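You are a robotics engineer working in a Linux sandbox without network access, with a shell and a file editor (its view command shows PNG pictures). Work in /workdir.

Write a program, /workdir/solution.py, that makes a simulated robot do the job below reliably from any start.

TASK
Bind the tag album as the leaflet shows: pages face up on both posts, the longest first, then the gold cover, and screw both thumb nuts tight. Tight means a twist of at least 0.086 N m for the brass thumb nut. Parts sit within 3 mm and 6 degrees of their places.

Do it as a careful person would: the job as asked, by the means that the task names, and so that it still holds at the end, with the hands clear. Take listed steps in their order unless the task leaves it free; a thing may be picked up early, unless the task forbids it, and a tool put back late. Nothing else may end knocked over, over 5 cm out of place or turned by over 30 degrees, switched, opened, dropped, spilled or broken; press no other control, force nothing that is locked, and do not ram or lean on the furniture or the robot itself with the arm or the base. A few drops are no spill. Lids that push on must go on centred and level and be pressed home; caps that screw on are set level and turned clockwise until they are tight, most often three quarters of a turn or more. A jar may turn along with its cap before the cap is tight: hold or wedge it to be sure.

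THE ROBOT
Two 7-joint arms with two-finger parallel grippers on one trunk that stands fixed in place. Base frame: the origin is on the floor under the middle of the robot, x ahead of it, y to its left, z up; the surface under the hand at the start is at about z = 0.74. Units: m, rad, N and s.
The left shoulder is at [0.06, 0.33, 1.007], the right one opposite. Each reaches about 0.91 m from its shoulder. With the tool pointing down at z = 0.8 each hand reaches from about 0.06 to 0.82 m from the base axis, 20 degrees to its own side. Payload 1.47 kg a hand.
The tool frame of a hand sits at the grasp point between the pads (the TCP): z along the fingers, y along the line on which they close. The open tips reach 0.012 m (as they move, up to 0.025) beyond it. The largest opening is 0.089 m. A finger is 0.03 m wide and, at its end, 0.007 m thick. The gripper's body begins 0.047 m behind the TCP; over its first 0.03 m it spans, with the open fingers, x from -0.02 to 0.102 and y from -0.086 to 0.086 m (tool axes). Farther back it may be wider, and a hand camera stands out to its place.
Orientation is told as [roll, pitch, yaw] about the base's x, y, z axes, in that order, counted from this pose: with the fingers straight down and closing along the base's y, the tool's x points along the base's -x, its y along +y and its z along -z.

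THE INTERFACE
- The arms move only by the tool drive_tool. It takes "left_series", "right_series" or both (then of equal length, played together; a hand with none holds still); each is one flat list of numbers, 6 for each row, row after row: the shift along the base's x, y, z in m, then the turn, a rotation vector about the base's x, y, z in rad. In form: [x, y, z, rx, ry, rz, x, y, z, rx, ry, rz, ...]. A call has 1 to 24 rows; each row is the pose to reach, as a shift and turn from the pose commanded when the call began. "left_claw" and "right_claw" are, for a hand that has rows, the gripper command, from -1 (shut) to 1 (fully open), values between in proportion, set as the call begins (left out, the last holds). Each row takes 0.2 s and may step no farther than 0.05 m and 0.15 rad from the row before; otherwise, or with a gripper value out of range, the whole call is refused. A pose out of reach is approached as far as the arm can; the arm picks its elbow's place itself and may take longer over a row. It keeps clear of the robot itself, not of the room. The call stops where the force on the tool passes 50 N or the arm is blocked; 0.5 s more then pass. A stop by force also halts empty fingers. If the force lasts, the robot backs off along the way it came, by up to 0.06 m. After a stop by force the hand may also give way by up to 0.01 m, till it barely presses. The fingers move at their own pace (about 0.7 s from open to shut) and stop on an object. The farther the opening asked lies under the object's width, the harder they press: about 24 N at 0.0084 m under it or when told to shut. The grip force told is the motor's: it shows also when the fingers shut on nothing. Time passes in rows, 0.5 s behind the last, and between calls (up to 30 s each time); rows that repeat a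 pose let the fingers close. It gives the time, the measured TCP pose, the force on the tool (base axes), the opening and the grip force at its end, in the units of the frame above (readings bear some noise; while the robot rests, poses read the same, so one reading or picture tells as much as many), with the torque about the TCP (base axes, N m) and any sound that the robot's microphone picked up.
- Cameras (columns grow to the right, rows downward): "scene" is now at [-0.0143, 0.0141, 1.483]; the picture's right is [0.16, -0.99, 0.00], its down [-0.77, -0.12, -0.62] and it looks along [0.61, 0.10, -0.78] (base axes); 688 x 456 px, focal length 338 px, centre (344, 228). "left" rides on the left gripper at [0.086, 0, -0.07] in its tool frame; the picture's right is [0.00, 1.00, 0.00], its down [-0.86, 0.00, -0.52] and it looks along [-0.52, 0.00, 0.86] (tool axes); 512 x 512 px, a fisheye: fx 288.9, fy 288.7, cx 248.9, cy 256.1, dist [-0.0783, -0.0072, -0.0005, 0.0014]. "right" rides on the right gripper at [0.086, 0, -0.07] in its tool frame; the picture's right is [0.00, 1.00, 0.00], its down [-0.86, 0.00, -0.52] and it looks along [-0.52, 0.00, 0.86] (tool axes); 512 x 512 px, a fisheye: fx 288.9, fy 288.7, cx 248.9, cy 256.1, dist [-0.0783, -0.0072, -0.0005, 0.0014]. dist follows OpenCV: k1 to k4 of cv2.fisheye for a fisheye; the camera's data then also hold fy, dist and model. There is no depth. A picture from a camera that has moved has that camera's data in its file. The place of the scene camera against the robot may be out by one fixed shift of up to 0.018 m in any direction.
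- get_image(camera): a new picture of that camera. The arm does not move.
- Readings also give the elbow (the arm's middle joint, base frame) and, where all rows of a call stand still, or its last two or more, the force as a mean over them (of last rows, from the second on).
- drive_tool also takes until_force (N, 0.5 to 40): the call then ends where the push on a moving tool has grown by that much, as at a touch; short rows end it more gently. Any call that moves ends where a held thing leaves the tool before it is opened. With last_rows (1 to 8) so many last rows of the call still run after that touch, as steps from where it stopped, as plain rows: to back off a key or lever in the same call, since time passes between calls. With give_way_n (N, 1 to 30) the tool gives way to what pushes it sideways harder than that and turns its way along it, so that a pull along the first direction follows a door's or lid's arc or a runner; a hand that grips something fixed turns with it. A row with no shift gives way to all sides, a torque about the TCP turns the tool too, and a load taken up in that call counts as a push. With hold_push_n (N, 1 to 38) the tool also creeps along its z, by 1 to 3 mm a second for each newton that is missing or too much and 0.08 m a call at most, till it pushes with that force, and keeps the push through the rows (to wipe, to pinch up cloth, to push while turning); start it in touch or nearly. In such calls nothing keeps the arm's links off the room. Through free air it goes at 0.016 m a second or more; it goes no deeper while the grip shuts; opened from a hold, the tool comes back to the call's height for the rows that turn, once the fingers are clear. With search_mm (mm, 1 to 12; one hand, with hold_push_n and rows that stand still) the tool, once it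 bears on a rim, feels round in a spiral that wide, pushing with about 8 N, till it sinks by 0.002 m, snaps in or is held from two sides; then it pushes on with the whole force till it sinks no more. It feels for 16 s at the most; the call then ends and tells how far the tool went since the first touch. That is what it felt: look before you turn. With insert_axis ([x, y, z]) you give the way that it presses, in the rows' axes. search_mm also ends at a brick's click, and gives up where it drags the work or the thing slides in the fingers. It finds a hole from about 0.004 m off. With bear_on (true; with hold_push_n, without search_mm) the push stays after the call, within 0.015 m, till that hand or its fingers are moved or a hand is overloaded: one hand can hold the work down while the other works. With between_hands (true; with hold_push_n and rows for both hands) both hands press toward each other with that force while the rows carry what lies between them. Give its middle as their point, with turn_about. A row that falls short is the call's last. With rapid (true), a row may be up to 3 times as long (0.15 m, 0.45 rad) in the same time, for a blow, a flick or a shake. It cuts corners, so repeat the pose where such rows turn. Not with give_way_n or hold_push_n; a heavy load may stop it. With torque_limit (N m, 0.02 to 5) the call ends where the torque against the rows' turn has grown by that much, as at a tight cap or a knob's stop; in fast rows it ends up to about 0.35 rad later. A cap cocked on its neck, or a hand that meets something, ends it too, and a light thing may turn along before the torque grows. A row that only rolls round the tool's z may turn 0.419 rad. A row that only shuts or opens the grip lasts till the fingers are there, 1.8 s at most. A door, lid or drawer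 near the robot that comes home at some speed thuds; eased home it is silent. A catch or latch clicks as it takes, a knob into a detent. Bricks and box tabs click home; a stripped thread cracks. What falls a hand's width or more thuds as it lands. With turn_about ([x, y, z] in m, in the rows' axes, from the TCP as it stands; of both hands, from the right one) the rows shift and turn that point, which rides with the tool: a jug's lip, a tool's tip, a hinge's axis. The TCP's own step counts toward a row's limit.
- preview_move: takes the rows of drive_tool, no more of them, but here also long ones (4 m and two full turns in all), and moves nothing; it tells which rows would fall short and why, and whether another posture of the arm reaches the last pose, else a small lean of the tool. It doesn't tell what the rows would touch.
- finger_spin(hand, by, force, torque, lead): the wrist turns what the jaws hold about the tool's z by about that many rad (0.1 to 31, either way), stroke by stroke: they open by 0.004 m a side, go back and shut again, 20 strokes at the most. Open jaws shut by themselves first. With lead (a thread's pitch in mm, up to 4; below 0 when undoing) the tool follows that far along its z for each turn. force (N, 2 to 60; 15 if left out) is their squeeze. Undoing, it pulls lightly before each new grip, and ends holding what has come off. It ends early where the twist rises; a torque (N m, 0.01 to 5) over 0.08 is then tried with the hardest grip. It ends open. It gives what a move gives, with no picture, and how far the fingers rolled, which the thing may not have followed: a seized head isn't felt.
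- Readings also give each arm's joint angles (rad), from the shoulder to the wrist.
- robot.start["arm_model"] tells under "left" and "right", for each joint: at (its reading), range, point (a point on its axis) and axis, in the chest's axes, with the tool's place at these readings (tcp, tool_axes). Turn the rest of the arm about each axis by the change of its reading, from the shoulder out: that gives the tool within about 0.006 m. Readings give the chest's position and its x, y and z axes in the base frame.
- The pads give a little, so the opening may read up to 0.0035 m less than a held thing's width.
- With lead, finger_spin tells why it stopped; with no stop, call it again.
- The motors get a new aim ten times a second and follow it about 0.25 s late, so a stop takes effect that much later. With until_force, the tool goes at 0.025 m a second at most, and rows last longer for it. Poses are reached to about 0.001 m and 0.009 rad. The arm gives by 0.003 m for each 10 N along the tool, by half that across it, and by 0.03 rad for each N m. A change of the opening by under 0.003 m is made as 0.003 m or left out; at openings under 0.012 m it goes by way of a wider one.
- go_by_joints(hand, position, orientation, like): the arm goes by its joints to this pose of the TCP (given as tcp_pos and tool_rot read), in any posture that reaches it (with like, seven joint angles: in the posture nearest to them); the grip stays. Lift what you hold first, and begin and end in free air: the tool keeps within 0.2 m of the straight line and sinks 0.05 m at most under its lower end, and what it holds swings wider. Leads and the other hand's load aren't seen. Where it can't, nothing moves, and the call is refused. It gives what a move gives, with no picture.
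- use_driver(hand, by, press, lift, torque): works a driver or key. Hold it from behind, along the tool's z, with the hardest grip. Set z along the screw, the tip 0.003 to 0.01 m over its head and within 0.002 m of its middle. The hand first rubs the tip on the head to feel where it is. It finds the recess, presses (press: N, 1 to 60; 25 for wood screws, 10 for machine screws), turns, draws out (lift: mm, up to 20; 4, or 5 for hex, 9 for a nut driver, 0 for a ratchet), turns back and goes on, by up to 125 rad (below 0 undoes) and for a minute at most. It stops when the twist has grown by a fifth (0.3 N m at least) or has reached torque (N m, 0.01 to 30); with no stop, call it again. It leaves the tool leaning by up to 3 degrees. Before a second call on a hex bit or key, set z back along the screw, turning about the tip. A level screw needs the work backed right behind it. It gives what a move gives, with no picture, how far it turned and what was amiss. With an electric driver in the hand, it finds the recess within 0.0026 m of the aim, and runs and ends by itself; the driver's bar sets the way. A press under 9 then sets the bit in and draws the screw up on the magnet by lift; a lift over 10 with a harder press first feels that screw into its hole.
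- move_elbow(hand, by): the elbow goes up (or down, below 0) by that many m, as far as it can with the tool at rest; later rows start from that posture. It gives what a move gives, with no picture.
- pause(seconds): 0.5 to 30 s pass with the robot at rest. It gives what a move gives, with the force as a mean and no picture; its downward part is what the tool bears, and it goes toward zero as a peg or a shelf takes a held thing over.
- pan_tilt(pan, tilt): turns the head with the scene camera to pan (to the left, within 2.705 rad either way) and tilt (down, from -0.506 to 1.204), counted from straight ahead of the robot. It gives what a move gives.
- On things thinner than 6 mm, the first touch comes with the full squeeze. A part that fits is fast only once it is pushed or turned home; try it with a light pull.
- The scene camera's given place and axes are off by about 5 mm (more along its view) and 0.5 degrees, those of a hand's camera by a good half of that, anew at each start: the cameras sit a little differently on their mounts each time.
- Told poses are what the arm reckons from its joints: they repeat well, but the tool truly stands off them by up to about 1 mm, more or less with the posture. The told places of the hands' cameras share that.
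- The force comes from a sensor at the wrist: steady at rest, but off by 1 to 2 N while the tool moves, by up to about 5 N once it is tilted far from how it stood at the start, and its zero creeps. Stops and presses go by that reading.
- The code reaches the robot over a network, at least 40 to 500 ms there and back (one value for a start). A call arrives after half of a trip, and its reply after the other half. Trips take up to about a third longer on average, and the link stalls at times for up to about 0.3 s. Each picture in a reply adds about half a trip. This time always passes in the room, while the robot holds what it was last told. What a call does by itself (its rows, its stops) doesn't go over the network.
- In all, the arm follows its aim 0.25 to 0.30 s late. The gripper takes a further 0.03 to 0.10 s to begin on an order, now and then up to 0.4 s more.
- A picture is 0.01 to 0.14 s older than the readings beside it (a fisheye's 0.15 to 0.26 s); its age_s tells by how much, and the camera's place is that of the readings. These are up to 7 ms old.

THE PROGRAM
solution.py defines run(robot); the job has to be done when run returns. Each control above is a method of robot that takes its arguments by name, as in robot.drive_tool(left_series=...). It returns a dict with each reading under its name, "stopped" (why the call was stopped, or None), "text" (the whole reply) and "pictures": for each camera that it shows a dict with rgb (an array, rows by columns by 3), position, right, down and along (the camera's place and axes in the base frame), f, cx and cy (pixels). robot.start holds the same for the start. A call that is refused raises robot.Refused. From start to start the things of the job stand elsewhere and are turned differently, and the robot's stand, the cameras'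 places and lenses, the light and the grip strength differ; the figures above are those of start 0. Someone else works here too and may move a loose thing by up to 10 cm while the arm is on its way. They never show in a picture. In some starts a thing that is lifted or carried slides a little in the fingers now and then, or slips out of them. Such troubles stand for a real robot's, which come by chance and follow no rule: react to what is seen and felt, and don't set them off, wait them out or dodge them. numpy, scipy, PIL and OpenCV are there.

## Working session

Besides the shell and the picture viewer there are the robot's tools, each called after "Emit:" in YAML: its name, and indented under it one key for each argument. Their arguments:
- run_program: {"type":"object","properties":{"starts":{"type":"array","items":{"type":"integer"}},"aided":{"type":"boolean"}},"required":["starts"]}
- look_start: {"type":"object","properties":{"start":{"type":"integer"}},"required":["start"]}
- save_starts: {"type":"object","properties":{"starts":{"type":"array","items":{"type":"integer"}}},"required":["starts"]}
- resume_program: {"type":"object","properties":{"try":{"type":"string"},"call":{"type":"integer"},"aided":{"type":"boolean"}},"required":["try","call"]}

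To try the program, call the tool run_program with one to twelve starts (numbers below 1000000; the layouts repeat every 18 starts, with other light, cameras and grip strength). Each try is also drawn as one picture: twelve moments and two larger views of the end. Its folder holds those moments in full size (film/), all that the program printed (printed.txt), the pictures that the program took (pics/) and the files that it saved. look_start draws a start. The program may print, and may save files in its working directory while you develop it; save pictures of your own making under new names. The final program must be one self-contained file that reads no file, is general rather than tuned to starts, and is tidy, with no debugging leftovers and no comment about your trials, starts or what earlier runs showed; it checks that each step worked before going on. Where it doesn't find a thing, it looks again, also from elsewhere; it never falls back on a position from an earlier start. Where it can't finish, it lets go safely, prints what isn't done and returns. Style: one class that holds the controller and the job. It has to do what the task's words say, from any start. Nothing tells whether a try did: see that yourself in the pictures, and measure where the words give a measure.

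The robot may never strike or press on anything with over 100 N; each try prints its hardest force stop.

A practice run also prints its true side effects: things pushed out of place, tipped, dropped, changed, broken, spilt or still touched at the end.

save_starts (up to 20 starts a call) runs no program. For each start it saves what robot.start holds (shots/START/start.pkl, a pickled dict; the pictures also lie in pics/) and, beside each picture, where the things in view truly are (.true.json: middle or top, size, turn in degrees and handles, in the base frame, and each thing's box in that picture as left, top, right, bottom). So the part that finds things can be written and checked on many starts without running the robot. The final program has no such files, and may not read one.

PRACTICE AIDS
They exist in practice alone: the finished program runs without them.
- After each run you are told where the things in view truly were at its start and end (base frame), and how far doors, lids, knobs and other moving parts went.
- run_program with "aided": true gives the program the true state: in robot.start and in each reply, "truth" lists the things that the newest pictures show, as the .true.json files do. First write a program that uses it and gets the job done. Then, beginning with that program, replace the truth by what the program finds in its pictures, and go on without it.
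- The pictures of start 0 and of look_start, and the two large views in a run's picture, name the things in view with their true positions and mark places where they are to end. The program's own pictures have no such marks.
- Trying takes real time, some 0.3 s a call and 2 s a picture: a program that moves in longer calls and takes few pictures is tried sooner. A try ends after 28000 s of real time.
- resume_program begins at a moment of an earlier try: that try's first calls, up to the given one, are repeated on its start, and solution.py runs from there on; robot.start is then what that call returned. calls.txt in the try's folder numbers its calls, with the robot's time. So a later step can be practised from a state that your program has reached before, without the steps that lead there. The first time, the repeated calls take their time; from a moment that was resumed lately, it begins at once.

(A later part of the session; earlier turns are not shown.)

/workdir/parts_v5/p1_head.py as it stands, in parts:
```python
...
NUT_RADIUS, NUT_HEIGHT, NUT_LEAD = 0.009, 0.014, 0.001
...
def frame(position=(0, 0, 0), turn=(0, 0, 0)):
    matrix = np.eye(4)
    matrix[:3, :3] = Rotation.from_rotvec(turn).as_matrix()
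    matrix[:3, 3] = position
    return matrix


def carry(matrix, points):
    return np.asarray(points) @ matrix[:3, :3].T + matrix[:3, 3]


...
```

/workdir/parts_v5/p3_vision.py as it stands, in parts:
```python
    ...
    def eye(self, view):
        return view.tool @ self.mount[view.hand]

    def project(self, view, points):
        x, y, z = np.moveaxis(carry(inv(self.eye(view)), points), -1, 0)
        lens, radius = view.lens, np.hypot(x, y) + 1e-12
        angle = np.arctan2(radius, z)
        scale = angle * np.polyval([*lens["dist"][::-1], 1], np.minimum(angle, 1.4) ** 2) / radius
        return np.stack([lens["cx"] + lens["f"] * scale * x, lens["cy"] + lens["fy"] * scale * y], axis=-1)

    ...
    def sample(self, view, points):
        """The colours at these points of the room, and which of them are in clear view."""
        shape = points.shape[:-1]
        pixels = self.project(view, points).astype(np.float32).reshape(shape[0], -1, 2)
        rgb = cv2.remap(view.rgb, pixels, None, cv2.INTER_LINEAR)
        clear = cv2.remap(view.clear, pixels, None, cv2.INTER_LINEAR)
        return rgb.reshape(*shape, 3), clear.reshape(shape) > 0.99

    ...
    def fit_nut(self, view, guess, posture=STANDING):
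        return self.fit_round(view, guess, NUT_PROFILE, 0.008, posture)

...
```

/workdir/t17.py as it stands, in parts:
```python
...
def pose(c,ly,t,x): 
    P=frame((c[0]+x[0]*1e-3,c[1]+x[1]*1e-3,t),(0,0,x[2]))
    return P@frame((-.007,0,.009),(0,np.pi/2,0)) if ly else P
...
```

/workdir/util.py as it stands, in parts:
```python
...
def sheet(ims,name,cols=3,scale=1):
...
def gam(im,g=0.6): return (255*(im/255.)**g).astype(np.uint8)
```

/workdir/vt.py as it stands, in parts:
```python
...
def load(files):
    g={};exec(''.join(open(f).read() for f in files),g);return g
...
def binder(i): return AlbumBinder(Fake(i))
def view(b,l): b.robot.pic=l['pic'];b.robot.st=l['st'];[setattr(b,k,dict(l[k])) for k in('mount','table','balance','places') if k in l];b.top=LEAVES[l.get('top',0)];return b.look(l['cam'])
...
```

Emit:
run_program:
  starts: [139,140,141,142,143,144,145,146,147,148,149,150]

```text
start 139: the program ran to its end; ended at 826 s after 442 calls; force stops 0; side effects: none; picture: runs/031_start139/film.png
truly, at the start (base frame, m): album back middle [0.523, -0.066, 0.751], turned -81.0 degrees; red album page middle [0.502, -0.234, 0.757], turned -85.0 degrees; green album page middle [0.623, 0.138, 0.757], turned -76.0 degrees; white album page middle [0.456, 0.095, 0.757], turned -76.0 degrees; blue album page middle [0.673, -0.218, 0.757], turned -85.0 degrees; pink album page middle [0.539, 0.116, 0.757], turned -76.0 degrees; gold album cover middle [0.588, -0.226, 0.757], turned -85.0 degrees; brass thumb nut middle [0.601, -0.124, 0.747], turned 23.0 degrees; brass thumb nut middle [0.653, -0.103, 0.747], turned 150.0 degrees; page rest middle [0.539, 0.116, 0.748], turned -76.0 degrees; white joy topper middle [0.505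, -0.39, 0.765], turned -90.0 degrees; page rest middle [0.588, -0.226, 0.748], turned -85.0 degrees; rainbow trimmings board middle [0.59, -0.39, 0.751], turned -90.0 degrees; silver jewel middle [0.58, -0.43, 0.765], turned -90.0 degrees; thick rainbow tag middle [0.655, -0.357, 0.763], turned -90.0 degrees; berry sprig middle [0.635, -0.429, 0.765], turned -90.0 degrees
truly, at the end (base frame, m): album back middle [0.524, -0.065, 0.751], turned -81.0 degrees; red album page middle [0.523, -0.059, 0.744], turned -81.0 degrees; green album page middle [0.522, -0.054, 0.746], turned -81.0 degrees; white album page middle [0.521, -0.048, 0.749], turned -81.0 degrees; blue album page middle [0.52, -0.043, 0.751], turned -81.0 degrees; pink album page middle [0.519, -0.038, 0.753], turned -81.0 degrees; gold album cover middle [0.518, -0.032, 0.756], turned -81.0 degrees; brass thumb nut middle [0.53, 0.0, 0.764], turned -110.0 degrees; brass thumb nut middle [0.497, -0.005, 0.764], turned 9.0 degrees; white joy topper middle [0.505, -0.39, 0.765], turned -90.0 degrees; silver jewel middle [0.58, -0.43, 0.765], turned -90.0 degrees; rainbow trimmings board middle [0.59, -0.39, 0.751], turned -90.0 degrees; berry sprig middle [0.635, -0.429, 0.765], turned -90.0 degrees; thick rainbow tag middle [0.655, -0.357, 0.763], turned -90.0 degrees; fir sprig middle [0.69, -0.428, 0.765], turned -90.0 degrees; page rest middle [0.588, -0.226, 0.748], turned -85.0 degrees

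start 140: the program ran to its end; ended at 830 s after 436 calls; force stops 0; side effects: none; picture: runs/031_start140/film.png
truly, at the start (base frame, m): album back middle [0.581, -0.043, 0.751], turned -88.0 degrees; red album page middle [0.477, -0.232, 0.757], turned -85.0 degrees; green album page middle [0.669, 0.158, 0.757], turned -91.0 degrees; white album page middle [0.497, 0.16, 0.757], turned -91.0 degrees; blue album page middle [0.648, -0.215, 0.757], turned -85.0 degrees; pink album page middle [0.583, 0.159, 0.757], turned -91.0 degrees; gold album cover middle [0.563, -0.224, 0.757], turned -85.0 degrees; brass thumb nut middle [0.67, -0.015, 0.747], turned 151.0 degrees; brass thumb nut middle [0.484, -0.047, 0.747], turned -152.0 degrees; white joy topper middle [0.505, -0.39, 0.765], turned -90.0 degrees; page rest middle [0.583, 0.159, 0.748], turned -91.0 degrees; page rest middle [0.563, -0.224, 0.748], turned -85.0 degrees; silver jewel middle [0.58, -0.43, 0.765], turned -90.0 degrees; rainbow trimmings board middle [0.59, -0.39, 0.751], turned -90.0 degrees; thick rainbow tag middle [0.655, -0.357, 0.763], turned -90.0 degrees; berry sprig middle [0.635, -0.429, 0.765], turned -90.0 degrees
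truly, at the end (base frame, m): album back middle [0.579, -0.041, 0.751], turned -87.0 degrees; red album page middle [0.579, -0.036, 0.744], turned -87.0 degrees; green album page middle [0.579, -0.03, 0.746], turned -87.0 degrees; white album page middle [0.578, -0.025, 0.749], turned -86.0 degrees; blue album page middle [0.577, -0.019, 0.751], turned -87.0 degrees; pink album page middle [0.577, -0.014, 0.753], turned -87.0 degrees; gold album cover middle [0.577, -0.009, 0.756], turned -86.0 degrees; brass thumb nut middle [0.592, 0.023, 0.764], turned 13.0 degrees; brass thumb nut middle [0.558, 0.021, 0.764], turned 62.0 degrees; white joy topper middle [0.505, -0.39, 0.765], turned -90.0 degrees; silver jewel middle [0.58, -0.43, 0.765], turned -90.0 degrees; rainbow trimmings board middle [0.59, -0.39, 0.751], turned -90.0 degrees; berry sprig middle [0.635, -0.429, 0.765], turned -90.0 degrees; thick rainbow tag middle [0.655, -0.357, 0.763], turned -90.0 degrees; page rest middle [0.563, -0.224, 0.748], turned -85.0 degrees; fir sprig middle [0.69, -0.428, 0.765], turned -90.0 degrees

start 141: the program ran to its end; ended at 1018 s after 536 calls; force stops 0; side effects: none; picture: runs/031_start141/film.png
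truly, at the start (base frame, m): album back middle [0.535, -0.054, 0.751], turned -105.0 degrees; red album page middle [0.454, -0.267, 0.757], turned -87.0 degrees; green album page middle [0.636, 0.105, 0.757], turned -92.0 degrees; white album page middle [0.465, 0.111, 0.757], turned -92.0 degrees; blue album page middle [0.626, -0.257, 0.757], turned -87.0 degrees; pink album page middle [0.551, 0.108, 0.757], turned -92.0 degrees; gold album cover middle [0.54, -0.262, 0.757], turned -87.0 degrees; brass thumb nut middle [0.636, 0.007, 0.747], turned -127.0 degrees; brass thumb nut middle [0.62, -0.062, 0.747], turned -88.0 degrees; page rest middle [0.54, -0.262, 0.748], turned -87.0 degrees; white joy topper middle [0.505, -0.44, 0.765], turned -90.0 degrees; rainbow trimmings board middle [0.59, -0.44, 0.751], turned -90.0 degrees; silver jewel middle [0.58, -0.48, 0.765], turned -90.0 degrees; thick rainbow tag middle [0.655, -0.407, 0.763], turned -90.0 degrees; page rest middle [0.551, 0.108, 0.748], turned -92.0 degrees; berry sprig middle [0.635, -0.479, 0.765], turned -90.0 degrees
truly, at the end (base frame, m): album back middle [0.532, -0.054, 0.751], turned -106.0 degrees; red album page middle [0.534, -0.048, 0.744], turned -105.0 degrees; green album page middle [0.536, -0.043, 0.746], turned -105.0 degrees; white album page middle [0.537, -0.038, 0.749], turned -105.0 degrees; blue album page middle [0.539, -0.033, 0.751], turned -106.0 degrees; pink album page middle [0.54, -0.027, 0.753], turned -105.0 degrees; gold album cover middle [0.541, -0.022, 0.756], turned -106.0 degrees; brass thumb nut middle [0.566, 0.002, 0.764], turned 74.0 degrees; brass thumb nut middle [0.546, -0.025, 0.764], turned -152.0 degrees; white joy topper middle [0.505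, -0.44, 0.765], turned -90.0 degrees; silver jewel middle [0.58, -0.48, 0.765], turned -90.0 degrees; rainbow trimmings board middle [0.59, -0.44, 0.751], turned -90.0 degrees; berry sprig middle [0.635, -0.479, 0.765], turned -90.0 degrees; page rest middle [0.54, -0.262, 0.748], turned -87.0 degrees; thick rainbow tag middle [0.655, -0.407, 0.763], turned -90.0 degrees; fir sprig middle [0.69, -0.478, 0.765], turned -90.0 degrees
Setback: the left arm was stopped: stopped in row 5 (left hand): the held thing left the tool; the commanded pose is now the measured one.
Setback: the thumb nut missed its post.
Setback: the thumb nut missed its post.
Setback: the thumb nut missed its post.
Setback: the thumb nut missed its post.
Setback: the thumb nut missed its post.
Setback: the left arm was stopped: stopped in row 10 (left hand): the held thing left the tool; the commanded pose is now the measured one.
Setback: the grasp missed.
Not done: screwing on the second thumb nut.

start 142: the program ran to its end; ended at 743 s after 448 calls; force stops 0; side effects: none; picture: runs/031_start142/film.png
truly, at the start (base frame, m): album back middle [0.562, -0.054, 0.751], turned -91.0 degrees; red album page middle [0.467, -0.208, 0.757], turned -91.0 degrees; green album page middle [0.68, 0.151, 0.757], turned -82.0 degrees; white album page middle [0.51, 0.126, 0.757], turned -82.0 degrees; blue album page middle [0.639, -0.212, 0.757], turned -91.0 degrees; pink album page middle [0.595, 0.138, 0.757], turned -82.0 degrees; gold album cover middle [0.553, -0.21, 0.757], turned -91.0 degrees; brass thumb nut middle [0.684, -0.08, 0.747], turned -26.0 degrees; brass thumb nut middle [0.46, -0.093, 0.747], turned 145.0 degrees; page rest middle [0.595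, 0.138, 0.748], turned -82.0 degrees; white joy topper middle [0.505, -0.39, 0.765], turned -90.0 degrees; page rest middle [0.553, -0.21, 0.748], turned -91.0 degrees; silver jewel middle [0.58, -0.43, 0.765], turned -90.0 degrees; rainbow trimmings board middle [0.59, -0.39, 0.751], turned -90.0 degrees; thick rainbow tag middle [0.655, -0.357, 0.763], turned -90.0 degrees; berry sprig middle [0.635, -0.43, 0.765], turned -90.0 degrees
truly, at the end (base frame, m): album back middle [0.559, -0.05, 0.751], turned -87.0 degrees; red album page middle [0.559, -0.045, 0.744], turned -86.0 degrees; green album page middle [0.559, -0.04, 0.746], turned -86.0 degrees; white album page middle [0.558, -0.035, 0.749], turned -86.0 degrees; blue album page middle [0.557, -0.029, 0.751], turned -86.0 degrees; pink album page middle [0.557, -0.023, 0.753], turned -87.0 degrees; gold album cover middle [0.556, -0.018, 0.756], turned -88.0 degrees; brass thumb nut middle [0.573, 0.014, 0.764], turned -166.0 degrees; brass thumb nut middle [0.539, 0.012, 0.764], turned 0.0 degrees; white joy topper middle [0.505, -0.39, 0.765], turned -90.0 degrees; silver jewel middle [0.58, -0.43, 0.765], turned -90.0 degrees; rainbow trimmings board middle [0.59, -0.39, 0.751], turned -90.0 degrees; berry sprig middle [0.635, -0.43, 0.765], turned -90.0 degrees; thick rainbow tag middle [0.655, -0.357, 0.763], turned -90.0 degrees; fir sprig middle [0.69, -0.429, 0.765], turned -90.0 degrees; page rest middle [0.553, -0.21, 0.748], turned -91.0 degrees

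start 143: the program ran to its end; ended at 776 s after 453 calls; force stops 0; side effects: none; picture: runs/031_start143/film.png
truly, at the start (base frame, m): album back middle [0.649, -0.083, 0.751], turned -87.0 degrees; red album page middle [0.6, -0.26, 0.757], turned -99.0 degrees; green album page middle [0.676, 0.089, 0.757], turned -101.0 degrees; white album page middle [0.507, 0.121, 0.757], turned -101.0 degrees; blue album page middle [0.77, -0.286, 0.757], turned -99.0 degrees; pink album page middle [0.591, 0.105, 0.757], turned -101.0 degrees; gold album cover middle [0.685, -0.273, 0.757], turned -99.0 degrees; brass thumb nut middle [0.527, -0.091, 0.747], turned 100.0 degrees; brass thumb nut middle [0.673, -0.351, 0.747], turned 7.0 degrees; page rest middle [0.591, 0.105, 0.748], turned -101.0 degrees; white joy topper middle [0.605, -0.44, 0.765], turned -90.0 degrees; page rest middle [0.685, -0.273, 0.748], turned -99.0 degrees; rainbow trimmings board middle [0.69, -0.44, 0.751], turned -90.0 degrees; silver jewel middle [0.68, -0.48, 0.765], turned -90.0 degrees; thick rainbow tag middle [0.755, -0.407, 0.763], turned -90.0 degrees; berry sprig middle [0.735, -0.479, 0.765], turned -90.0 degrees
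truly, at the end (base frame, m): album back middle [0.652, -0.083, 0.751], turned -88.0 degrees; red album page middle [0.653, -0.078, 0.744], turned -89.0 degrees; green album page middle [0.652, -0.072, 0.746], turned -88.0 degrees; white album page middle [0.652, -0.067, 0.749], turned -88.0 degrees; blue album page middle [0.652, -0.061, 0.751], turned -89.0 degrees; pink album page middle [0.652, -0.055, 0.753], turned -88.0 degrees; gold album cover middle [0.652, -0.05, 0.756], turned -88.0 degrees; brass thumb nut middle [0.667, -0.019, 0.764], turned -35.0 degrees; brass thumb nut middle [0.633, -0.02, 0.764], turned -135.0 degrees; white joy topper middle [0.605, -0.44, 0.765], turned -90.0 degrees; silver jewel middle [0.68, -0.48, 0.765], turned -90.0 degrees; rainbow trimmings board middle [0.69, -0.44, 0.751], turned -90.0 degrees; berry sprig middle [0.735, -0.479, 0.765], turned -90.0 degrees; page rest middle [0.685, -0.273, 0.748], turned -99.0 degrees; page rest middle [0.591, 0.105, 0.748], turned -101.0 degrees; thick rainbow tag middle [0.755, -0.407, 0.763], turned -90.0 degrees

start 144: the program ran to its end; ended at 859 s after 440 calls; force stops 0; side effects: none; picture: runs/031_start144/film.png
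truly, at the start (base frame, m): album back middle [0.605, 0.097, 0.751], turned -59.0 degrees; red album page middle [0.541, -0.122, 0.757], turned -98.0 degrees; green album page middle [0.719, 0.261, 0.757], turned -88.0 degrees; white album page middle [0.547, 0.254, 0.757], turned -88.0 degrees; blue album page middle [0.712, -0.145, 0.757], turned -98.0 degrees; pink album page middle [0.633, 0.257, 0.757], turned -88.0 degrees; gold album cover middle [0.626, -0.133, 0.757], turned -98.0 degrees; brass thumb nut middle [0.39, 0.074, 0.747], turned 51.0 degrees; brass thumb nut middle [0.642, -0.026, 0.747], turned 168.0 degrees; page rest middle [0.633, 0.257, 0.748], turned -88.0 degrees; white joy topper middle [0.555, -0.29, 0.765], turned -90.0 degrees; page rest middle [0.626, -0.133, 0.748], turned -98.0 degrees; silver jewel middle [0.63, -0.33, 0.765], turned -90.0 degrees; rainbow trimmings board middle [0.64, -0.29, 0.751], turned -90.0 degrees; thick rainbow tag middle [0.705, -0.257, 0.763], turned -90.0 degrees; berry sprig middle [0.685, -0.33, 0.765], turned -90.0 degrees
truly, at the end (base frame, m): album back middle [0.603, 0.101, 0.751], turned -63.0 degrees; red album page middle [0.601, 0.107, 0.744], turned -62.0 degrees; green album page middle [0.598, 0.112, 0.746], turned -62.0 degrees; white album page middle [0.595, 0.116, 0.749], turned -62.0 degrees; blue album page middle [0.593, 0.121, 0.751], turned -62.0 degrees; pink album page middle [0.59, 0.126, 0.753], turned -63.0 degrees; gold album cover middle [0.587, 0.131, 0.756], turned -63.0 degrees; brass thumb nut middle [0.559, 0.149, 0.764], turned -32.0 degrees; brass thumb nut middle [0.589, 0.165, 0.764], turned 52.0 degrees; white joy topper middle [0.555, -0.29, 0.765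], turned -90.0 degrees; silver jewel middle [0.63, -0.33, 0.765], turned -90.0 degrees; page rest middle [0.633, 0.257, 0.748], turned -88.0 degrees; rainbow trimmings board middle [0.64, -0.29, 0.751], turned -90.0 degrees; berry sprig middle [0.685, -0.33, 0.765], turned -90.0 degrees; burgundy trimmings board middle [0.64, -0.66, 0.751], turned -90.0 degrees; sample card middle [0.735, -0.475, 0.745], turned -90.0 degrees

start 145: the program ran to its end; ended at 847 s after 452 calls; force stops 0; side effects: none; picture: runs/031_start145/film.png
truly, at the start (base frame, m): album back middle [0.57, 0.098, 0.751], turned -95.0 degrees; red album page middle [0.507, -0.119, 0.757], turned -90.0 degrees; green album page middle [0.66, 0.279, 0.757], turned -90.0 degrees; white album page middle [0.488, 0.28, 0.757], turned -90.0 degrees; blue album page middle [0.679, -0.118, 0.757], turned -90.0 degrees; pink album page middle [0.574, 0.279, 0.757], turned -90.0 degrees; gold album cover middle [0.593, -0.119, 0.757], turned -90.0 degrees; brass thumb nut middle [0.479, 0.038, 0.747], turned -18.0 degrees; brass thumb nut middle [0.616, -0.195, 0.747], turned 153.0 degrees; white joy topper middle [0.505, -0.29, 0.765], turned -90.0 degrees; silver jewel middle [0.58, -0.33, 0.765], turned -90.0 degrees; page rest middle [0.574, 0.279, 0.748], turned -90.0 degrees; rainbow trimmings board middle [0.59, -0.29, 0.751], turned -90.0 degrees; page rest middle [0.593, -0.119, 0.748], turned -90.0 degrees; thick rainbow tag middle [0.655, -0.257, 0.763], turned -90.0 degrees; berry sprig middle [0.635, -0.329, 0.765], turned -90.0 degrees
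truly, at the end (base frame, m): album back middle [0.565, 0.102, 0.751], turned -92.0 degrees; red album page middle [0.565, 0.108, 0.744], turned -92.0 degrees; green album page middle [0.566, 0.113, 0.746], turned -92.0 degrees; white album page middle [0.566, 0.119, 0.749], turned -92.0 degrees; blue album page middle [0.566, 0.124, 0.751], turned -92.0 degrees; pink album page middle [0.567, 0.129, 0.753], turned -93.0 degrees; gold album cover middle [0.566, 0.135, 0.756], turned -92.0 degrees; brass thumb nut middle [0.551, 0.166, 0.764], turned -179.0 degrees; brass thumb nut middle [0.585, 0.165, 0.764], turned 6.0 degrees; white joy topper middle [0.505, -0.29, 0.765], turned -90.0 degrees; silver jewel middle [0.58, -0.33, 0.765], turned -90.0 degrees; page rest middle [0.574, 0.279, 0.748], turned -90.0 degrees; rainbow trimmings board middle [0.59, -0.29, 0.751], turned -90.0 degrees; berry sprig middle [0.635, -0.329, 0.765], turned -90.0 degrees; burgundy trimmings board middle [0.59, -0.66, 0.751], turned -90.0 degrees; sample card middle [0.685, -0.475, 0.745], turned -90.0 degrees

start 146: the program ran to its end; ended at 922 s after 521 calls; force stops 1, the hardest at 50 N; side effects: none; picture: runs/031_start146/film.png
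truly, at the start (base frame, m): album back middle [0.593, 0.024, 0.751], turned -114.0 degrees; red album page middle [0.481, -0.175, 0.757], turned -91.0 degrees; green album page middle [0.622, 0.199, 0.757], turned -87.0 degrees; white album page middle [0.45, 0.189, 0.757], turned -87.0 degrees; blue album page middle [0.653, -0.179, 0.757], turned -91.0 degrees; pink album page middle [0.536, 0.194, 0.757], turned -87.0 degrees; gold album cover middle [0.567, -0.177, 0.757], turned -91.0 degrees; brass thumb nut middle [0.375, 0.003, 0.747], turned 29.0 degrees; brass thumb nut middle [0.706, -0.008, 0.747], turned -177.0 degrees; page rest middle [0.536, 0.194, 0.748], turned -87.0 degrees; page rest middle [0.567, -0.177, 0.748], turned -91.0 degrees; white joy topper middle [0.505, -0.34, 0.765], turned -90.0 degrees
truly, at the end (base frame, m): album back middle [0.6, 0.027, 0.751], turned -108.0 degrees; red album page middle [0.603, 0.032, 0.744], turned -107.0 degrees; green album page middle [0.605, 0.038, 0.746], turned -107.0 degrees; white album page middle [0.605, 0.043, 0.749], turned -107.0 degrees; blue album page middle [0.608, 0.048, 0.751], turned -107.0 degrees; pink album page middle [0.609, 0.053, 0.753], turned -107.0 degrees; gold album cover middle [0.61, 0.059, 0.756], turned -108.0 degrees; brass thumb nut middle [0.636, 0.082, 0.764], turned -133.0 degrees; brass thumb nut middle [0.604, 0.092, 0.764], turned 13.0 degrees; white joy topper middle [0.505, -0.34, 0.765], turned -90.0 degrees; silver jewel middle [0.58, -0.38, 0.765], turned -90.0 degrees; rainbow trimmings board middle [0.59, -0.34, 0.751], turned -90.0 degrees; berry sprig middle [0.635, -0.379, 0.765], turned -90.0 degrees; page rest middle [0.536, 0.194, 0.748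], turned -87.0 degrees; thick rainbow tag middle [0.655, -0.307, 0.763], turned -90.0 degrees; fir sprig middle [0.69, -0.378, 0.765], turned -90.0 degrees
Setback: the left arm was stopped: stopped in row 4 (left hand): the held thing left the tool; the commanded pose is now the measured one.

start 147: the program ran to its end; ended at 805 s after 437 calls; force stops 0; side effects: none; picture: runs/031_start147/film.png
truly, at the start (base frame, m): album back middle [0.585, 0.019, 0.751], turned -102.0 degrees; red album page middle [0.55, -0.173, 0.757], turned -95.0 degrees; green album page middle [0.651, 0.189, 0.757], turned -82.0 degrees; white album page middle [0.481, 0.166, 0.757], turned -82.0 degrees; blue album page middle [0.721, -0.187, 0.757], turned -95.0 degrees; pink album page middle [0.566, 0.177, 0.757], turned -82.0 degrees; gold album cover middle [0.636, -0.18, 0.757], turned -95.0 degrees; brass thumb nut middle [0.667, 0.06, 0.747], turned 154.0 degrees; brass thumb nut middle [0.513, 0.029, 0.747], turned -119.0 degrees; white joy topper middle [0.555, -0.34, 0.765], turned -90.0 degrees; page rest middle [0.636, -0.18, 0.748], turned -95.0 degrees; page rest middle [0.566, 0.177, 0.748], turned -82.0 degrees; rainbow trimmings board middle [0.64, -0.34, 0.751], turned -90.0 degrees; silver jewel middle [0.63, -0.38, 0.765], turned -90.0 degrees; thick rainbow tag middle [0.705, -0.307, 0.763], turned -90.0 degrees; berry sprig middle [0.685, -0.379, 0.765], turned -90.0 degrees
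truly, at the end (base frame, m): album back middle [0.582, 0.025, 0.751], turned -101.0 degrees; red album page middle [0.586, 0.03, 0.744], turned -99.0 degrees; green album page middle [0.587, 0.036, 0.746], turned -99.0 degrees; white album page middle [0.588, 0.041, 0.749], turned -99.0 degrees; blue album page middle [0.589, 0.047, 0.751], turned -99.0 degrees; pink album page middle [0.59, 0.052, 0.753], turned -99.0 degrees; gold album cover middle [0.588, 0.058, 0.756], turned -102.0 degrees; brass thumb nut middle [0.578, 0.091, 0.764], turned -7.0 degrees; brass thumb nut middle [0.611, 0.084, 0.764], turned 88.0 degrees; white joy topper middle [0.555, -0.34, 0.765], turned -90.0 degrees; silver jewel middle [0.63, -0.38, 0.765], turned -90.0 degrees; rainbow trimmings board middle [0.64, -0.34, 0.751], turned -90.0 degrees; page rest middle [0.566, 0.177, 0.748], turned -82.0 degrees; berry sprig middle [0.685, -0.379, 0.765], turned -90.0 degrees; thick rainbow tag middle [0.705, -0.307, 0.763], turned -90.0 degrees; fir sprig middle [0.74, -0.378, 0.765], turned -90.0 degrees

start 148: the program ran to its end; ended at 729 s after 442 calls; force stops 0; side effects: none; picture: runs/031_start148/film.png
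truly, at the start (base frame, m): album back middle [0.634, 0.028, 0.751], turned -112.0 degrees; red album page middle [0.536, -0.18, 0.757], turned -96.0 degrees; green album page middle [0.682, 0.216, 0.757], turned -74.0 degrees; white album page middle [0.517, 0.168, 0.757], turned -74.0 degrees; blue album page middle [0.707, -0.196, 0.757], turned -96.0 degrees; pink album page middle [0.6, 0.192, 0.757], turned -74.0 degrees; gold album cover middle [0.621, -0.188, 0.757], turned -96.0 degrees; brass thumb nut middle [0.482, 0.021, 0.747], turned -97.0 degrees; brass thumb nut middle [0.424, -0.003, 0.747], turned -126.0 degrees; page rest middle [0.621, -0.188, 0.748], turned -96.0 degrees; white joy topper middle [0.555, -0.34, 0.765], turned -90.0 degrees; page rest middle [0.6, 0.192, 0.748], turned -74.0 degrees; rainbow trimmings board middle [0.64, -0.34, 0.751], turned -90.0 degrees; thick rainbow tag middle [0.705, -0.307, 0.763], turned -90.0 degrees; berry sprig middle [0.685, -0.379, 0.765], turned -90.0 degrees
truly, at the end (base frame, m): album back middle [0.635, 0.028, 0.751], turned -113.0 degrees; red album page middle [0.638, 0.033, 0.744], turned -113.0 degrees; green album page middle [0.64, 0.039, 0.746], turned -113.0 degrees; white album page middle [0.641, 0.043, 0.749], turned -113.0 degrees; blue album page middle [0.644, 0.049, 0.751], turned -113.0 degrees; pink album page middle [0.646, 0.054, 0.753], turned -112.0 degrees; gold album cover middle [0.648, 0.058, 0.756], turned -113.0 degrees; brass thumb nut middle [0.644, 0.093, 0.764], turned 95.0 degrees; brass thumb nut middle [0.675, 0.08, 0.764], turned 75.0 degrees; white joy topper middle [0.555, -0.34, 0.765], turned -90.0 degrees; silver jewel middle [0.63, -0.38,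 0.765], turned -90.0 degrees; rainbow trimmings board middle [0.64, -0.34, 0.751], turned -90.0 degrees; page rest middle [0.6, 0.192, 0.748], turned -74.0 degrees; berry sprig middle [0.685, -0.379, 0.765], turned -90.0 degrees; thick rainbow tag middle [0.705, -0.307, 0.763], turned -90.0 degrees; fir sprig middle [0.74, -0.378, 0.765], turned -90.0 degrees

start 149: the program ran to its end; ended at 857 s after 456 calls; force stops 0; side effects: none; picture: runs/031_start149/film.png
truly, at the start (base frame, m): album back middle [0.61, 0.007, 0.751], turned -82.0 degrees; red album page middle [0.446, -0.172, 0.757], turned -91.0 degrees; green album page middle [0.704, 0.182, 0.757], turned -92.0 degrees; white album page middle [0.532, 0.188, 0.757], turned -92.0 degrees; blue album page middle [0.618, -0.176, 0.757], turned -91.0 degrees; pink album page middle [0.618, 0.185, 0.757], turned -92.0 degrees; gold album cover middle [0.532, -0.174, 0.757], turned -91.0 degrees; brass thumb nut middle [0.771, 0.042, 0.747], turned -113.0 degrees; brass thumb nut middle [0.505, 0.031, 0.747], turned -162.0 degrees; white joy topper middle [0.555, -0.34, 0.765], turned -90.0 degrees; silver jewel middle [0.63, -0.38, 0.765], turned -90.0 degrees; rainbow trimmings board middle [0.64, -0.34, 0.751], turned -90.0 degrees; page rest middle [0.532, -0.174, 0.748], turned -91.0 degrees; thick rainbow tag middle [0.705, -0.307, 0.763], turned -90.0 degrees; berry sprig middle [0.685, -0.379, 0.765], turned -90.0 degrees; fir sprig middle [0.74, -0.378, 0.765], turned -90.0 degrees
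truly, at the end (base frame, m): album back middle [0.613, 0.011, 0.751], turned -82.0 degrees; red album page middle [0.612, 0.018, 0.744], turned -82.0 degrees; green album page middle [0.611, 0.023, 0.746], turned -81.0 degrees; white album page middle [0.611, 0.028, 0.749], turned -81.0 degrees; blue album page middle [0.61, 0.033, 0.751], turned -82.0 degrees; pink album page middle [0.609, 0.039, 0.753], turned -82.0 degrees; gold album cover middle [0.609, 0.045, 0.756], turned -81.0 degrees; brass thumb nut middle [0.62, 0.076, 0.764], turned 112.0 degrees; brass thumb nut middle [0.587, 0.071, 0.764], turned 55.0 degrees; white joy topper middle [0.555, -0.34, 0.765], turned -90.0 degrees; silver jewel middle [0.63, -0.38, 0.765], turned -90.0 degrees; rainbow trimmings board middle [0.64, -0.34, 0.751], turned -90.0 degrees; berry sprig middle [0.685, -0.379, 0.765], turned -90.0 degrees; page rest middle [0.618, 0.185, 0.748], turned -92.0 degrees; page rest middle [0.532, -0.174, 0.748], turned -91.0 degrees; thick rainbow tag middle [0.705, -0.307, 0.763], turned -90.0 degrees

start 150: the program ran to its end; ended at 941 s after 558 calls; force stops 0; side effects: none; picture: runs/031_start150/film.png
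truly, at the start (base frame, m): album back middle [0.621, -0.135, 0.751], turned -93.0 degrees; red album page middle [0.558, -0.318, 0.757], turned -93.0 degrees; green album page middle [0.716, 0.0, 0.757], turned -97.0 degrees; white album page middle [0.545, 0.02, 0.757], turned -97.0 degrees; blue album page middle [0.73, -0.328, 0.757], turned -93.0 degrees; pink album page middle [0.631, 0.01, 0.757], turned -97.0 degrees; gold album cover middle [0.644, -0.323, 0.757], turned -93.0 degrees; brass thumb nut middle [0.709, -0.131, 0.747], turned -128.0 degrees; brass thumb nut middle [0.51, -0.206, 0.747], turned -148.0 degrees; page rest middle [0.631, 0.01, 0.748], turned -97.0 degrees; white joy topper middle [0.555, -0.49, 0.765], turned -90.0 degrees; page rest middle [0.644, -0.323, 0.748], turned -93.0 degrees; silver jewel middle [0.63, -0.53, 0.765], turned -90.0 degrees; rainbow trimmings board middle [0.64, -0.49, 0.751], turned -90.0 degrees; thick rainbow tag middle [0.705, -0.457, 0.763], turned -90.0 degrees; berry sprig middle [0.685, -0.53, 0.765], turned -90.0 degrees
truly, at the end (base frame, m): album back middle [0.621, -0.131, 0.751], turned -95.0 degrees; red album page middle [0.622, -0.125, 0.744], turned -95.0 degrees; green album page middle [0.622, -0.12, 0.746], turned -95.0 degrees; white album page middle [0.622, -0.114, 0.749], turned -95.0 degrees; blue album page middle [0.623, -0.11, 0.751], turned -95.0 degrees; pink album page middle [0.623, -0.104, 0.753], turned -95.0 degrees; gold album cover middle [0.623, -0.098, 0.756], turned -95.0 degrees; brass thumb nut middle [0.61, -0.067, 0.764], turned 101.0 degrees; brass thumb nut middle [0.644, -0.07, 0.764], turned 40.0 degrees; white joy topper middle [0.555, -0.49,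 0.765], turned -90.0 degrees; silver jewel middle [0.63, -0.53, 0.765], turned -90.0 degrees; rainbow trimmings board middle [0.64, -0.49, 0.751], turned -90.0 degrees; page rest middle [0.644, -0.323, 0.748], turned -93.0 degrees; berry sprig middle [0.685, -0.53, 0.765], turned -90.0 degrees; thick rainbow tag middle [0.705, -0.457, 0.763], turned -90.0 degrees; fir sprig middle [0.74, -0.529, 0.765], turned -90.0 degrees
Setback: the white page is not where it was expected.
Setback: the right arm was stopped: stopped in row 7 (right hand): the held thing left the tool; the commanded pose is now the measured one.
Setback: the left arm was stopped: stopped in row 10 (left hand): the held thing left the tool; the commanded pose is now the measured one.
```

```bash
cd /workdir && python3 summ.py 031 | cut -c1-420
```

```text
031_start139 t=816.5 | red:r -14 | green:l -12 | white:l -9 | blue:r -6 | pink:l -4 | gold:r -1 | thumb:l c(q0.98 s0.66 0.5 -0.2) set-1.6 p5.3 33.68Tz-0.09g22! 33.85Tz-0.08g22! 34.1Tz0.13g22 | thumb:r | thumb:l c(q0.98 s0.64 0.0 0.0) set-1.6 p5.0 34.22Tz-0.13g23! 34.29Tz-0.09g23! 34.54Tz0.14g23
031_start140 t=820.2 | red:r -14 | green:l -12 | white:l -9 | blue:r -5 | pink:l -3 | gold:r -2 | thumb:l c(q0.94 s0.62 0.0 -0.2) set-1.4 p4.7 33.73Tz-0.07g28! 33.84Tz-0.10g28! 34.09Tz0.14g28 | thumb:l c(q0.90 s0.60 0.2 -0.0) set-1.2 p4.7 34.17Tz-0.05g28! 34.19Tz-0.03g28! 34.44Tz0.12g28
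031_start141 t=1012.0 | red:r -14 | green:l -11 | white:l -8 | blue:r -7 | pink:l <slid [ 0.17 0.06 -1.69] mm [1.5 0.1 0.1] deg> -6 | gold:r -1 | thumb:l c(q0.96 s0.65 0.2 0.2) set-1.9 p4.4 33.9Tz-0.06g28! 34.11Tz-0.08g28! 34.36Tz0.15g28 | thumb:l 
    **550.5 #47 SETBACK the left arm was stopped: stopped in row 5 (left hand): the held thing left the tool; the commande** | thumb:l c(q1.00 s0.65 2.3 0.2) set-0.5 p-0.0 p-0.0 
    **617.7 #52 SETBACK the thumb nut missed its post** | thumb:l c(q1.00 s0.65 1.5 0.3) set-0.6 p0.1 p0.0 
    **694.0 #57 SETBACK the thumb nut missed its post** | thumb:l c(q1.00 s0.67 2.0 0.3) set-0.5 p-0.1 p0.0 
    **769.1 #62 SETBACK the thumb nut missed its post** | thumb:l c(q1.00 s0.68 1.8 0.2) set-0.4 p-0.0 p-0.1 
    **845.6 #67 SETBACK the thumb nut missed its post** | thumb:l c(q1.00 s0.70 1.7 0.2) set-0.3 p0.0 p0.0 
    **925.0 #72 SETBACK the thumb nut missed its post** | thumb:l 
    **975.8 #76 SETBACK the left arm was stopped: stopped in row 10 (left hand): the held thing left the tool; the command** | thumb:l 
    **1012.0 #80 SETBACK the grasp missed**
031_start142 t=733.4 | red:r -15 | green:l -11 | white:l -9 | blue:r -6 | pink:l -4 | gold:r -2 | thumb:r | thumb:l c(q1.00 s0.65 1.8 0.2) set-3.2 p5.0 33.85Tz-0.06g27! 33.94Tz-0.08g26! 34.19Tz0.13g26 | thumb:l c(q1.00 s0.65 0.3 0.2) set-1.7 p4.7 34.01Tz-0.02g26! 34.09Tz-0.06g26! 34.34Tz0.13g26
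031_start143 t=765.8 | red:r -14 | green:l 0.20 -14 | white:l 0.10 -9 | blue:r 0.10 -8 | pink:l 0.10 -4 | gold:r -2 | thumb:l c(q0.96 s0.64 -0.2 -0.2) set-1.5 p5.0 33.89Tz-0.08g28! 33.92Tz-0.08g28! 34.17Tz0.15g28 | thumb:r | thumb:l c(q0.92 s0.62 0.3 -0.2) set-1.5 p4.7 34.06Tz-0.09g28! 34.09Tz-0.06g28! 34.34Tz0.17g28
031_start144 t=847.9 | red:r -14 | green:l -11 | white:l -9 | blue:r -7 | pink:l -4 | gold:r -2 | thumb:l c(q0.96 s0.65 0.5 0.2) set-2.6 p5.0 33.75Tz-0.11g26! 33.83Tz-0.09g26! 34.08Tz0.09g26 | thumb:l c(q0.96 s0.66 0.7 0.2) set-2.5 p5.0 2.15Tz0.03g26 3.31Tz0.01g26 34.16Tz-0.04g26! 34.51Tz-0.10g26! 34.76Tz0.06g27
031_start145 t=836.3 | red:r -14 | green:l -12 | white:l <slid [-0.77 0.17 -1.92] mm [ 1.5 -0.1 -0.2] deg> -10 | blue:r -6 | pink:l -4 | gold:r -2 | thumb:r | thumb:l c(q1.00 s0.63 -0.2 0.0) set-2.1 p4.3 33.67Tz-0.06g28! 33.74Tz-0.06g28! 33.99Tz0.16g28 | thumb:l c(q1.00 s0.66 0.7 -0.0) set-2.6 p4.9 34.25Tz-0.07g28! 34.29Tz-0.11g28! 34.54Tz0.17g28
031_start146 t=912.0 | red:r -14 | green:l <slid [-0.18 0.05 -1.79] mm [ 1.6 0.3 -0.3] deg> -13 | white:l -9 | blue:r -7 | pink:l -4 | gold:r -3 | thumb:r 0.15 | thumb:l 
    **384.9 #43 SETBACK the left arm was stopped: stopped in row 4 (left hand): the held thing left the tool; the commande** | thumb:l c(q1.00 s0.66 0.8 -0.0) set-2.3 p4.3 33.97Tz-0.06g21! 34.01Tz-0.08g21! 34.26Tz0.12g21 | thumb:l | thumb:l | thumb:l | thumb:l c(q0.98 s0.65 0.8 -0.2) set-2.9 p2.8 1.0Tz-0.09g21! 2.15Tz0.02g21 35.42Tz-0.09g20! 35.66Tz-0.07g21! 35.91Tz0.06g20
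031_start147 t=794.3 | red:r <slid [-0.33 0.11 -1.74] mm [ 1.3 0.2 -0. ] deg> -16 | green:l -11 | white:l -9 | blue:r -6 | pink:l -4 | gold:r -1 | thumb:l c(q0.98 s0.61 1.3 0.3) set-3.0 p4.3 33.92Tz-0.02g28! 33.97Tz-0.05g28! 34.22Tz0.14g28 | thumb:l c(q0.90 s0.62 0.7 0.7) set-1.9 p4.8 2.15Tz0.01g28 34.24Tz-0.06g27! 34.27Tz-0.05g28! 34.52Tz0.17g28
031_start148 t=719.4 | red:r -13 | green:l -11 | white:l -9 | blue:r -6 | pink:l -4 | gold:r -2 | thumb:l c(q0.92 s0.64 0.0 0.3) set-2.1 p4.3 33.95Tz0.01g21! 34.07Tz-0.07g21! 34.32Tz0.13g21 | thumb:l c(q0.98 s0.67 0.0 0.3) set-1.3 p4.6 34.02Tz-0.07g20! 34.49Tz-0.07g21! 34.74Tz0.13g21
031_start149 t=846.3 | red:r -13 | green:l -11 | white:l -8 | blue:r -7 | pink:l -3 | gold:r -1 | thumb:l 0.30 | thumb:l c(q1.00 s0.64 1.5 0.0) set-2.3 p4.9 33.69Tz0.03g28! 33.74Tz-0.10g28! 33.99Tz0.13g28 | thumb:l c(q1.00 s0.62 0.7 0.0) set-2.3 p5.6 34.14Tz-0.07g28! 34.16Tz-0.11g28! 34.41Tz0.14g27
031_start150 t=931.8 | red:r -13 | green:r 0.20 -12 | white:l 0.20 
    **209.9 #24 SETBACK the white page is not where it was expected** | white:l 0.20 -9 | blue:r -6 | pink:l 0.20 -5 | gold:r -2 | thumb:l c(q1.00 s0.63 1.5 0.2) set-2.2 p3.3 34.44Tz-0.04g22! 34.83Tz-0.06g21! 35.08Tz0.12g21 | thumb:r 
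    **571.4 #52 SETBACK the right arm was stopped: stopped in row 7 (right hand): the held thing left the tool; the comman** [#55 thumb lost] | thumb:r | thumb:l 
    **678.2 #65 SETBACK the left arm was stopped: stopped in row 10 (left hand): the held thing left the tool; the command** | thumb:l | thumb:l c(q0.94 s0.59 0.8 0.2) set-2.9 p4.9 2.15Tz0.02g21 3.31Tz0.03g21 34.13Tz-0.06g21! 34.21Tz-0.03g21! 34.46Tz0.09g21
```

```bash
cd /workdir && grep -v "stroke" runs/031_start141/trace.txt | awk '$1>520' | sed 's/stopped in row.*//' | cut -c1-190
```

```text
 533.9 #46 note thumb nut (array([ 0.6197, -0.0615,  0.7397]), array([0., 0.]))
 541.8 #47 note thumb nut (array([ 0.6193, -0.0619,  0.7397]), array([0., 0.]))
 541.8 take thumb nut left screw x0.000 lean 0.00
 548.9 took None | F[-0.6, -0.1, 0.3] Tz0.01 w0.0182 g27 
 550.5    drive left gap [-7.8 78.5  3.1] {} F[-0.3, 0.2, 0.0] 
 550.5 #47 SETBACK the left arm was stopped: 
 572.6 #50 note thumb nut (array([ 0.6449, -0.0739,  0.7397]), array([0., 0.]))
 580.1 #51 note thumb nut (array([ 0.6438, -0.0731,  0.7397]), array([0., 0.]))
 580.1 take thumb nut left screw x0.000 lean 0.00
 587.8 took None | F[-0.5, 0.0, 0.2] Tz0.01 w0.0182 g28 
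 591.2 nut carried q1.00 s0.65 [2.33 0.17 0.  ] mm [ 0. -0. -0.] deg | F[-0.4, 0.0, -0.2] Tz0.01 w0.0182 g28 
 596.5    drive left gap [-0.5  0.4 -4.5] {'until_force': 4.0} F[-0.2, -0.1, 0.5] 
 596.5 nut set [ 0.54  0.51 -0.48] mm [ 0.2 -0.1 -0.1] deg | F[-0.2, -0.1, 0.5] Tz0.00 w0.0182 g28 
 602.7    drive right gap [ 3.6  0.4 -5.8] {'until_force': 4.0} F[0.0, -0.2, 0.7] 
 613.1 pushes [-0.15 -0.12 -0.15] | F[-0.6, 0.0, -0.4] Tz0.00 w0.0182 g28 
 617.7 pushes [-0.22 -0.19 -0.1 ] | F[-0.4, 0.0, -0.4] Tz0.00 w0.0182 g28 
 617.7 #52 SETBACK the thumb nut missed its post
 649.2 #55 note thumb nut (array([ 0.6443, -0.0734,  0.7397]), array([0., 0.]))
 657.0 #56 note thumb nut (array([ 0.6429, -0.0735,  0.7397]), array([0., 0.]))
 657.0 take thumb nut left screw x0.000 lean 0.00
 664.4 took None | F[-0.5, 0.0, 0.2] Tz0.01 w0.0182 g29 
 668.0 nut carried q1.00 s0.65 [1.5  0.33 0.  ] mm [-0.  0.  0.] deg | F[-0.7, -0.1, -0.3] Tz0.00 w0.0182 g28 
 673.3    drive left gap [-0.2  0.4 -4.4] {'until_force': 4.0} F[-0.4, -0.3, 0.4] 
 673.3 nut set [ 0.18  0.46 -0.58] mm [0.1 0.  0. ] deg | F[-0.4, -0.3, 0.4] Tz0.00 w0.0182 g28 
 679.5    drive right gap [ 3.4  0.4 -5.8] {'until_force': 4.0} F[-0.3, -0.3, 0.1] 
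 689.5 pushes [-0.32 -0.42 -0.42] | F[-0.5, -0.3, -0.3] Tz0.00 w0.0182 g28 
 694.0 pushes [-0.42 -0.42 -0.35] | F[-0.6, -0.2, -0.3] Tz0.01 w0.0182 g28 
 694.0 #57 SETBACK the thumb nut missed its post
 726.0 #60 note thumb nut (array([ 0.6438, -0.0738,  0.7397]), array([0., 0.]))
 733.2 #61 note thumb nut (array([ 0.6429, -0.0738,  0.7397]), array([0., 0.]))
 733.2 take thumb nut left screw x0.000 lean 0.00
 740.6 took None | F[-0.4, -0.1, 0.1] Tz0.00 w0.0182 g28 
 744.0 nut carried q1.00 s0.67 [2.   0.33 0.  ] mm [0. 0. 0.] deg | F[-0.4, -0.3, -0.5] Tz0.01 w0.0182 g28 
 749.4    drive left gap [-0.2  0.2 -4.5] {'until_force': 4.0} F[-0.3, -0.3, 0.2] 
 749.4 nut set [ 0.18  0.25 -0.53] mm [0.1 0.1 0.2] deg | F[-0.3, -0.3, 0.2] Tz0.01 w0.0182 g28 
 755.6    drive right gap [ 3.3  0.7 -5.7] {'until_force': 4.0} F[-0.3, -0.4, 0.7] 
 764.6 pushes [-0.54 -0.45 -0.4 ] | F[-0.4, -0.3, -0.6] Tz0.00 w0.0182 g28 
 769.1 pushes [-0.45 -0.45 -0.52] | F[-0.5, -0.4, -0.7] Tz0.00 w0.0182 g28 
 769.1 #62 SETBACK the thumb nut missed its post
 800.6 #65 note thumb nut (array([ 0.6429, -0.0741,  0.7397]), array([0., 0.]))
 808.5 #66 note thumb nut (array([ 0.6426, -0.0735,  0.7397]), array([0., 0.]))
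 808.5 take thumb nut left screw x0.000 lean 0.00
 816.0 took None | F[-0.7, -0.2, -0.2] Tz0.01 w0.0182 g28 
 819.4 nut carried q1.00 s0.68 [1.83 0.17 0.  ] mm [ 0.  0. -0.] deg | F[-0.6, -0.3, -0.6] Tz0.00 w0.0182 g28 
 824.7    drive left gap [-0.4  0.1 -4.6] {'until_force': 4.0} F[-0.5, -0.3, -0.1] 
 824.7 nut set [ 0.38  0.22 -0.37] mm [0.2 0.1 0.3] deg | F[-0.5, -0.3, -0.1] Tz0.01 w0.0182 g28 
 830.9    drive right gap [ 3.5  0.3 -5.5] {'until_force': 4.0} F[-0.4, -0.2, 0.2] 
 841.1 pushes [-0.38 -0.35 -0.35] | F[-0.6, -0.2, -0.6] Tz0.01 w0.0182 g28 
 845.6 pushes [-0.4  -0.35 -0.32] | F[-0.5, -0.2, -0.7] Tz0.02 w0.0182 g28 
 845.6 #67 SETBACK the thumb nut missed its post
 878.8 #70 note thumb nut (array([ 0.6429, -0.0736,  0.7397]), array([0., 0.]))
 887.2 #71 note thumb nut (array([ 0.6422, -0.0735,  0.7397]), array([0., 0.]))
 887.2 take thumb nut left screw x0.000 lean 0.00
 895.0 took None | F[-0.7, 0.0, -0.2] Tz0.01 w0.0182 g28 
 898.5 nut carried q1.00 s0.70 [1.67 0.17 0.  ] mm [ 0. -0.  0.] deg | F[-0.7, 0.0, -0.5] Tz0.01 w0.0175 g28 
 903.7    drive left gap [-0.1  0.4 -4.7] {'until_force': 4.0} F[-0.7, -0.5, -0.1] 
 903.7 nut set [ 0.04  0.47 -0.3 ] mm [0.2 0.1 0.1] deg | F[-0.7, -0.5, -0.1] Tz0.01 w0.0175 g28 
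 910.3    drive right gap [ 3.5  0.2 -5.2] {'until_force': 4.0} F[-0.3, -0.3, 0.1] 
 920.4 pushes [-0.26 -0.26 -0.36] | F[-0.6, -0.2, -0.7] Tz0.01 w0.0175 g28 
 925.0 pushes [-0.26 -0.29 -0.39] | F[-0.7, -0.2, -0.8] Tz0.01 w0.0175 g28 
 925.0 #72 SETBACK the thumb nut missed its post
 957.4 #75 note thumb nut (array([ 0.6421, -0.0734,  0.7397]), array([0., 0.]))
 965.8 #76 note thumb nut (array([ 0.6418, -0.0735,  0.7397]), array([0., 0.]))
 965.8 take thumb nut left tip x0.007 lean 0.00
 973.0 took None | F[-0.6, 0.0, -0.6] Tz0.01 w0.0175 g28 
 975.8    drive left gap [33.3 46.7 19.9] {} F[-0.9, 0.3, -0.3] 
 975.8 #76 SETBACK the left arm was stopped: 
 998.3 #79 note thumb nut (array([ 0.544 , -0.0197,  0.7568]), array([143.2,   0. ]))
1005.4 #80 note thumb nut (array([ 0.5458, -0.0238,  0.7568]), array([160.4,   0. ]))
1005.4 take thumb nut left shift x0.006 lean 0.00
1012.0 #80 SETBACK the grasp missed
```

```bash
cd /workdir && export OMP_NUM_THREADS=1 OPENBLAS_NUM_THREADS=1 && cat > t32.py <<'E'
from vt import *
import re
r='031_start141';log=pickle.load(open(f'runs/{r}/log.pkl','rb'));b=binder(141);ims=[]
for k,p in [(47,(.6193,-.0619)),(51,(.6438,-.0731)),(56,(.6429,-.0735)),(66,(.6426,-.0735)),(76,(.6418,-.0735)),(52,None),(57,None),(80,(.5458,-.0238))]:
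    v=view(b,log[k])
    if p:
        f=b.fit_nut(v,frame((*p,.7397 if k!=80 else .7568)))
        spots = np.array([(0, 0, 0), (1, 0, 0), (-1, 0, 0), (0, 1, 0), (0, -1, 0)]) * 0.006 + (0, 0, NUT_HEIGHT)
        g=b.sample(v,carry(f.pose,spots))[0][:,1];print(k,g,g[0]/np.median(g[1:]),(b.eye(v)[:3,3]-f.pose[:3,3])*1e3)
        c=b.project(v,carry(f.pose,(0,0,.007)))
    else: c=b.project(v,carry(v.tool,(0,0,.02)))
    x,y=c.astype(int);ims.append(cv2.resize(gam(log[k]['pic']['rgb'][y-55:y+55,x-55:x+55],.75),None,fx=3,fy=3,interpolation=cv2.INTER_CUBIC))
sheet(ims,'show',4)
E
python3 t32.py
```

```text
47 [100.18  62.74 104.06  49.79  48.01] 1.7805487 [  6.1   24.47 144.09]
51 [85.86 95.23 64.26 98.77 52.55] 1.0766164 [ 19.24  15.84 143.15]
56 [ 85.46  97.59  74.92 106.4   47.48] 0.9908049 [ 18.97  16.73 143.74]
66 [ 96.63 106.83  80.95 112.38  52.85] 1.029156 [ 18.06  16.36 143.29]
76 [37.86 85.33 49.35 77.65 43.35] 0.59616596 [ 15.18  20.32 142.57]
80 [ 8.84 58.22 73.18 66.65 52.67] 0.1416589 [ -0.06  28.22 143.22]
```

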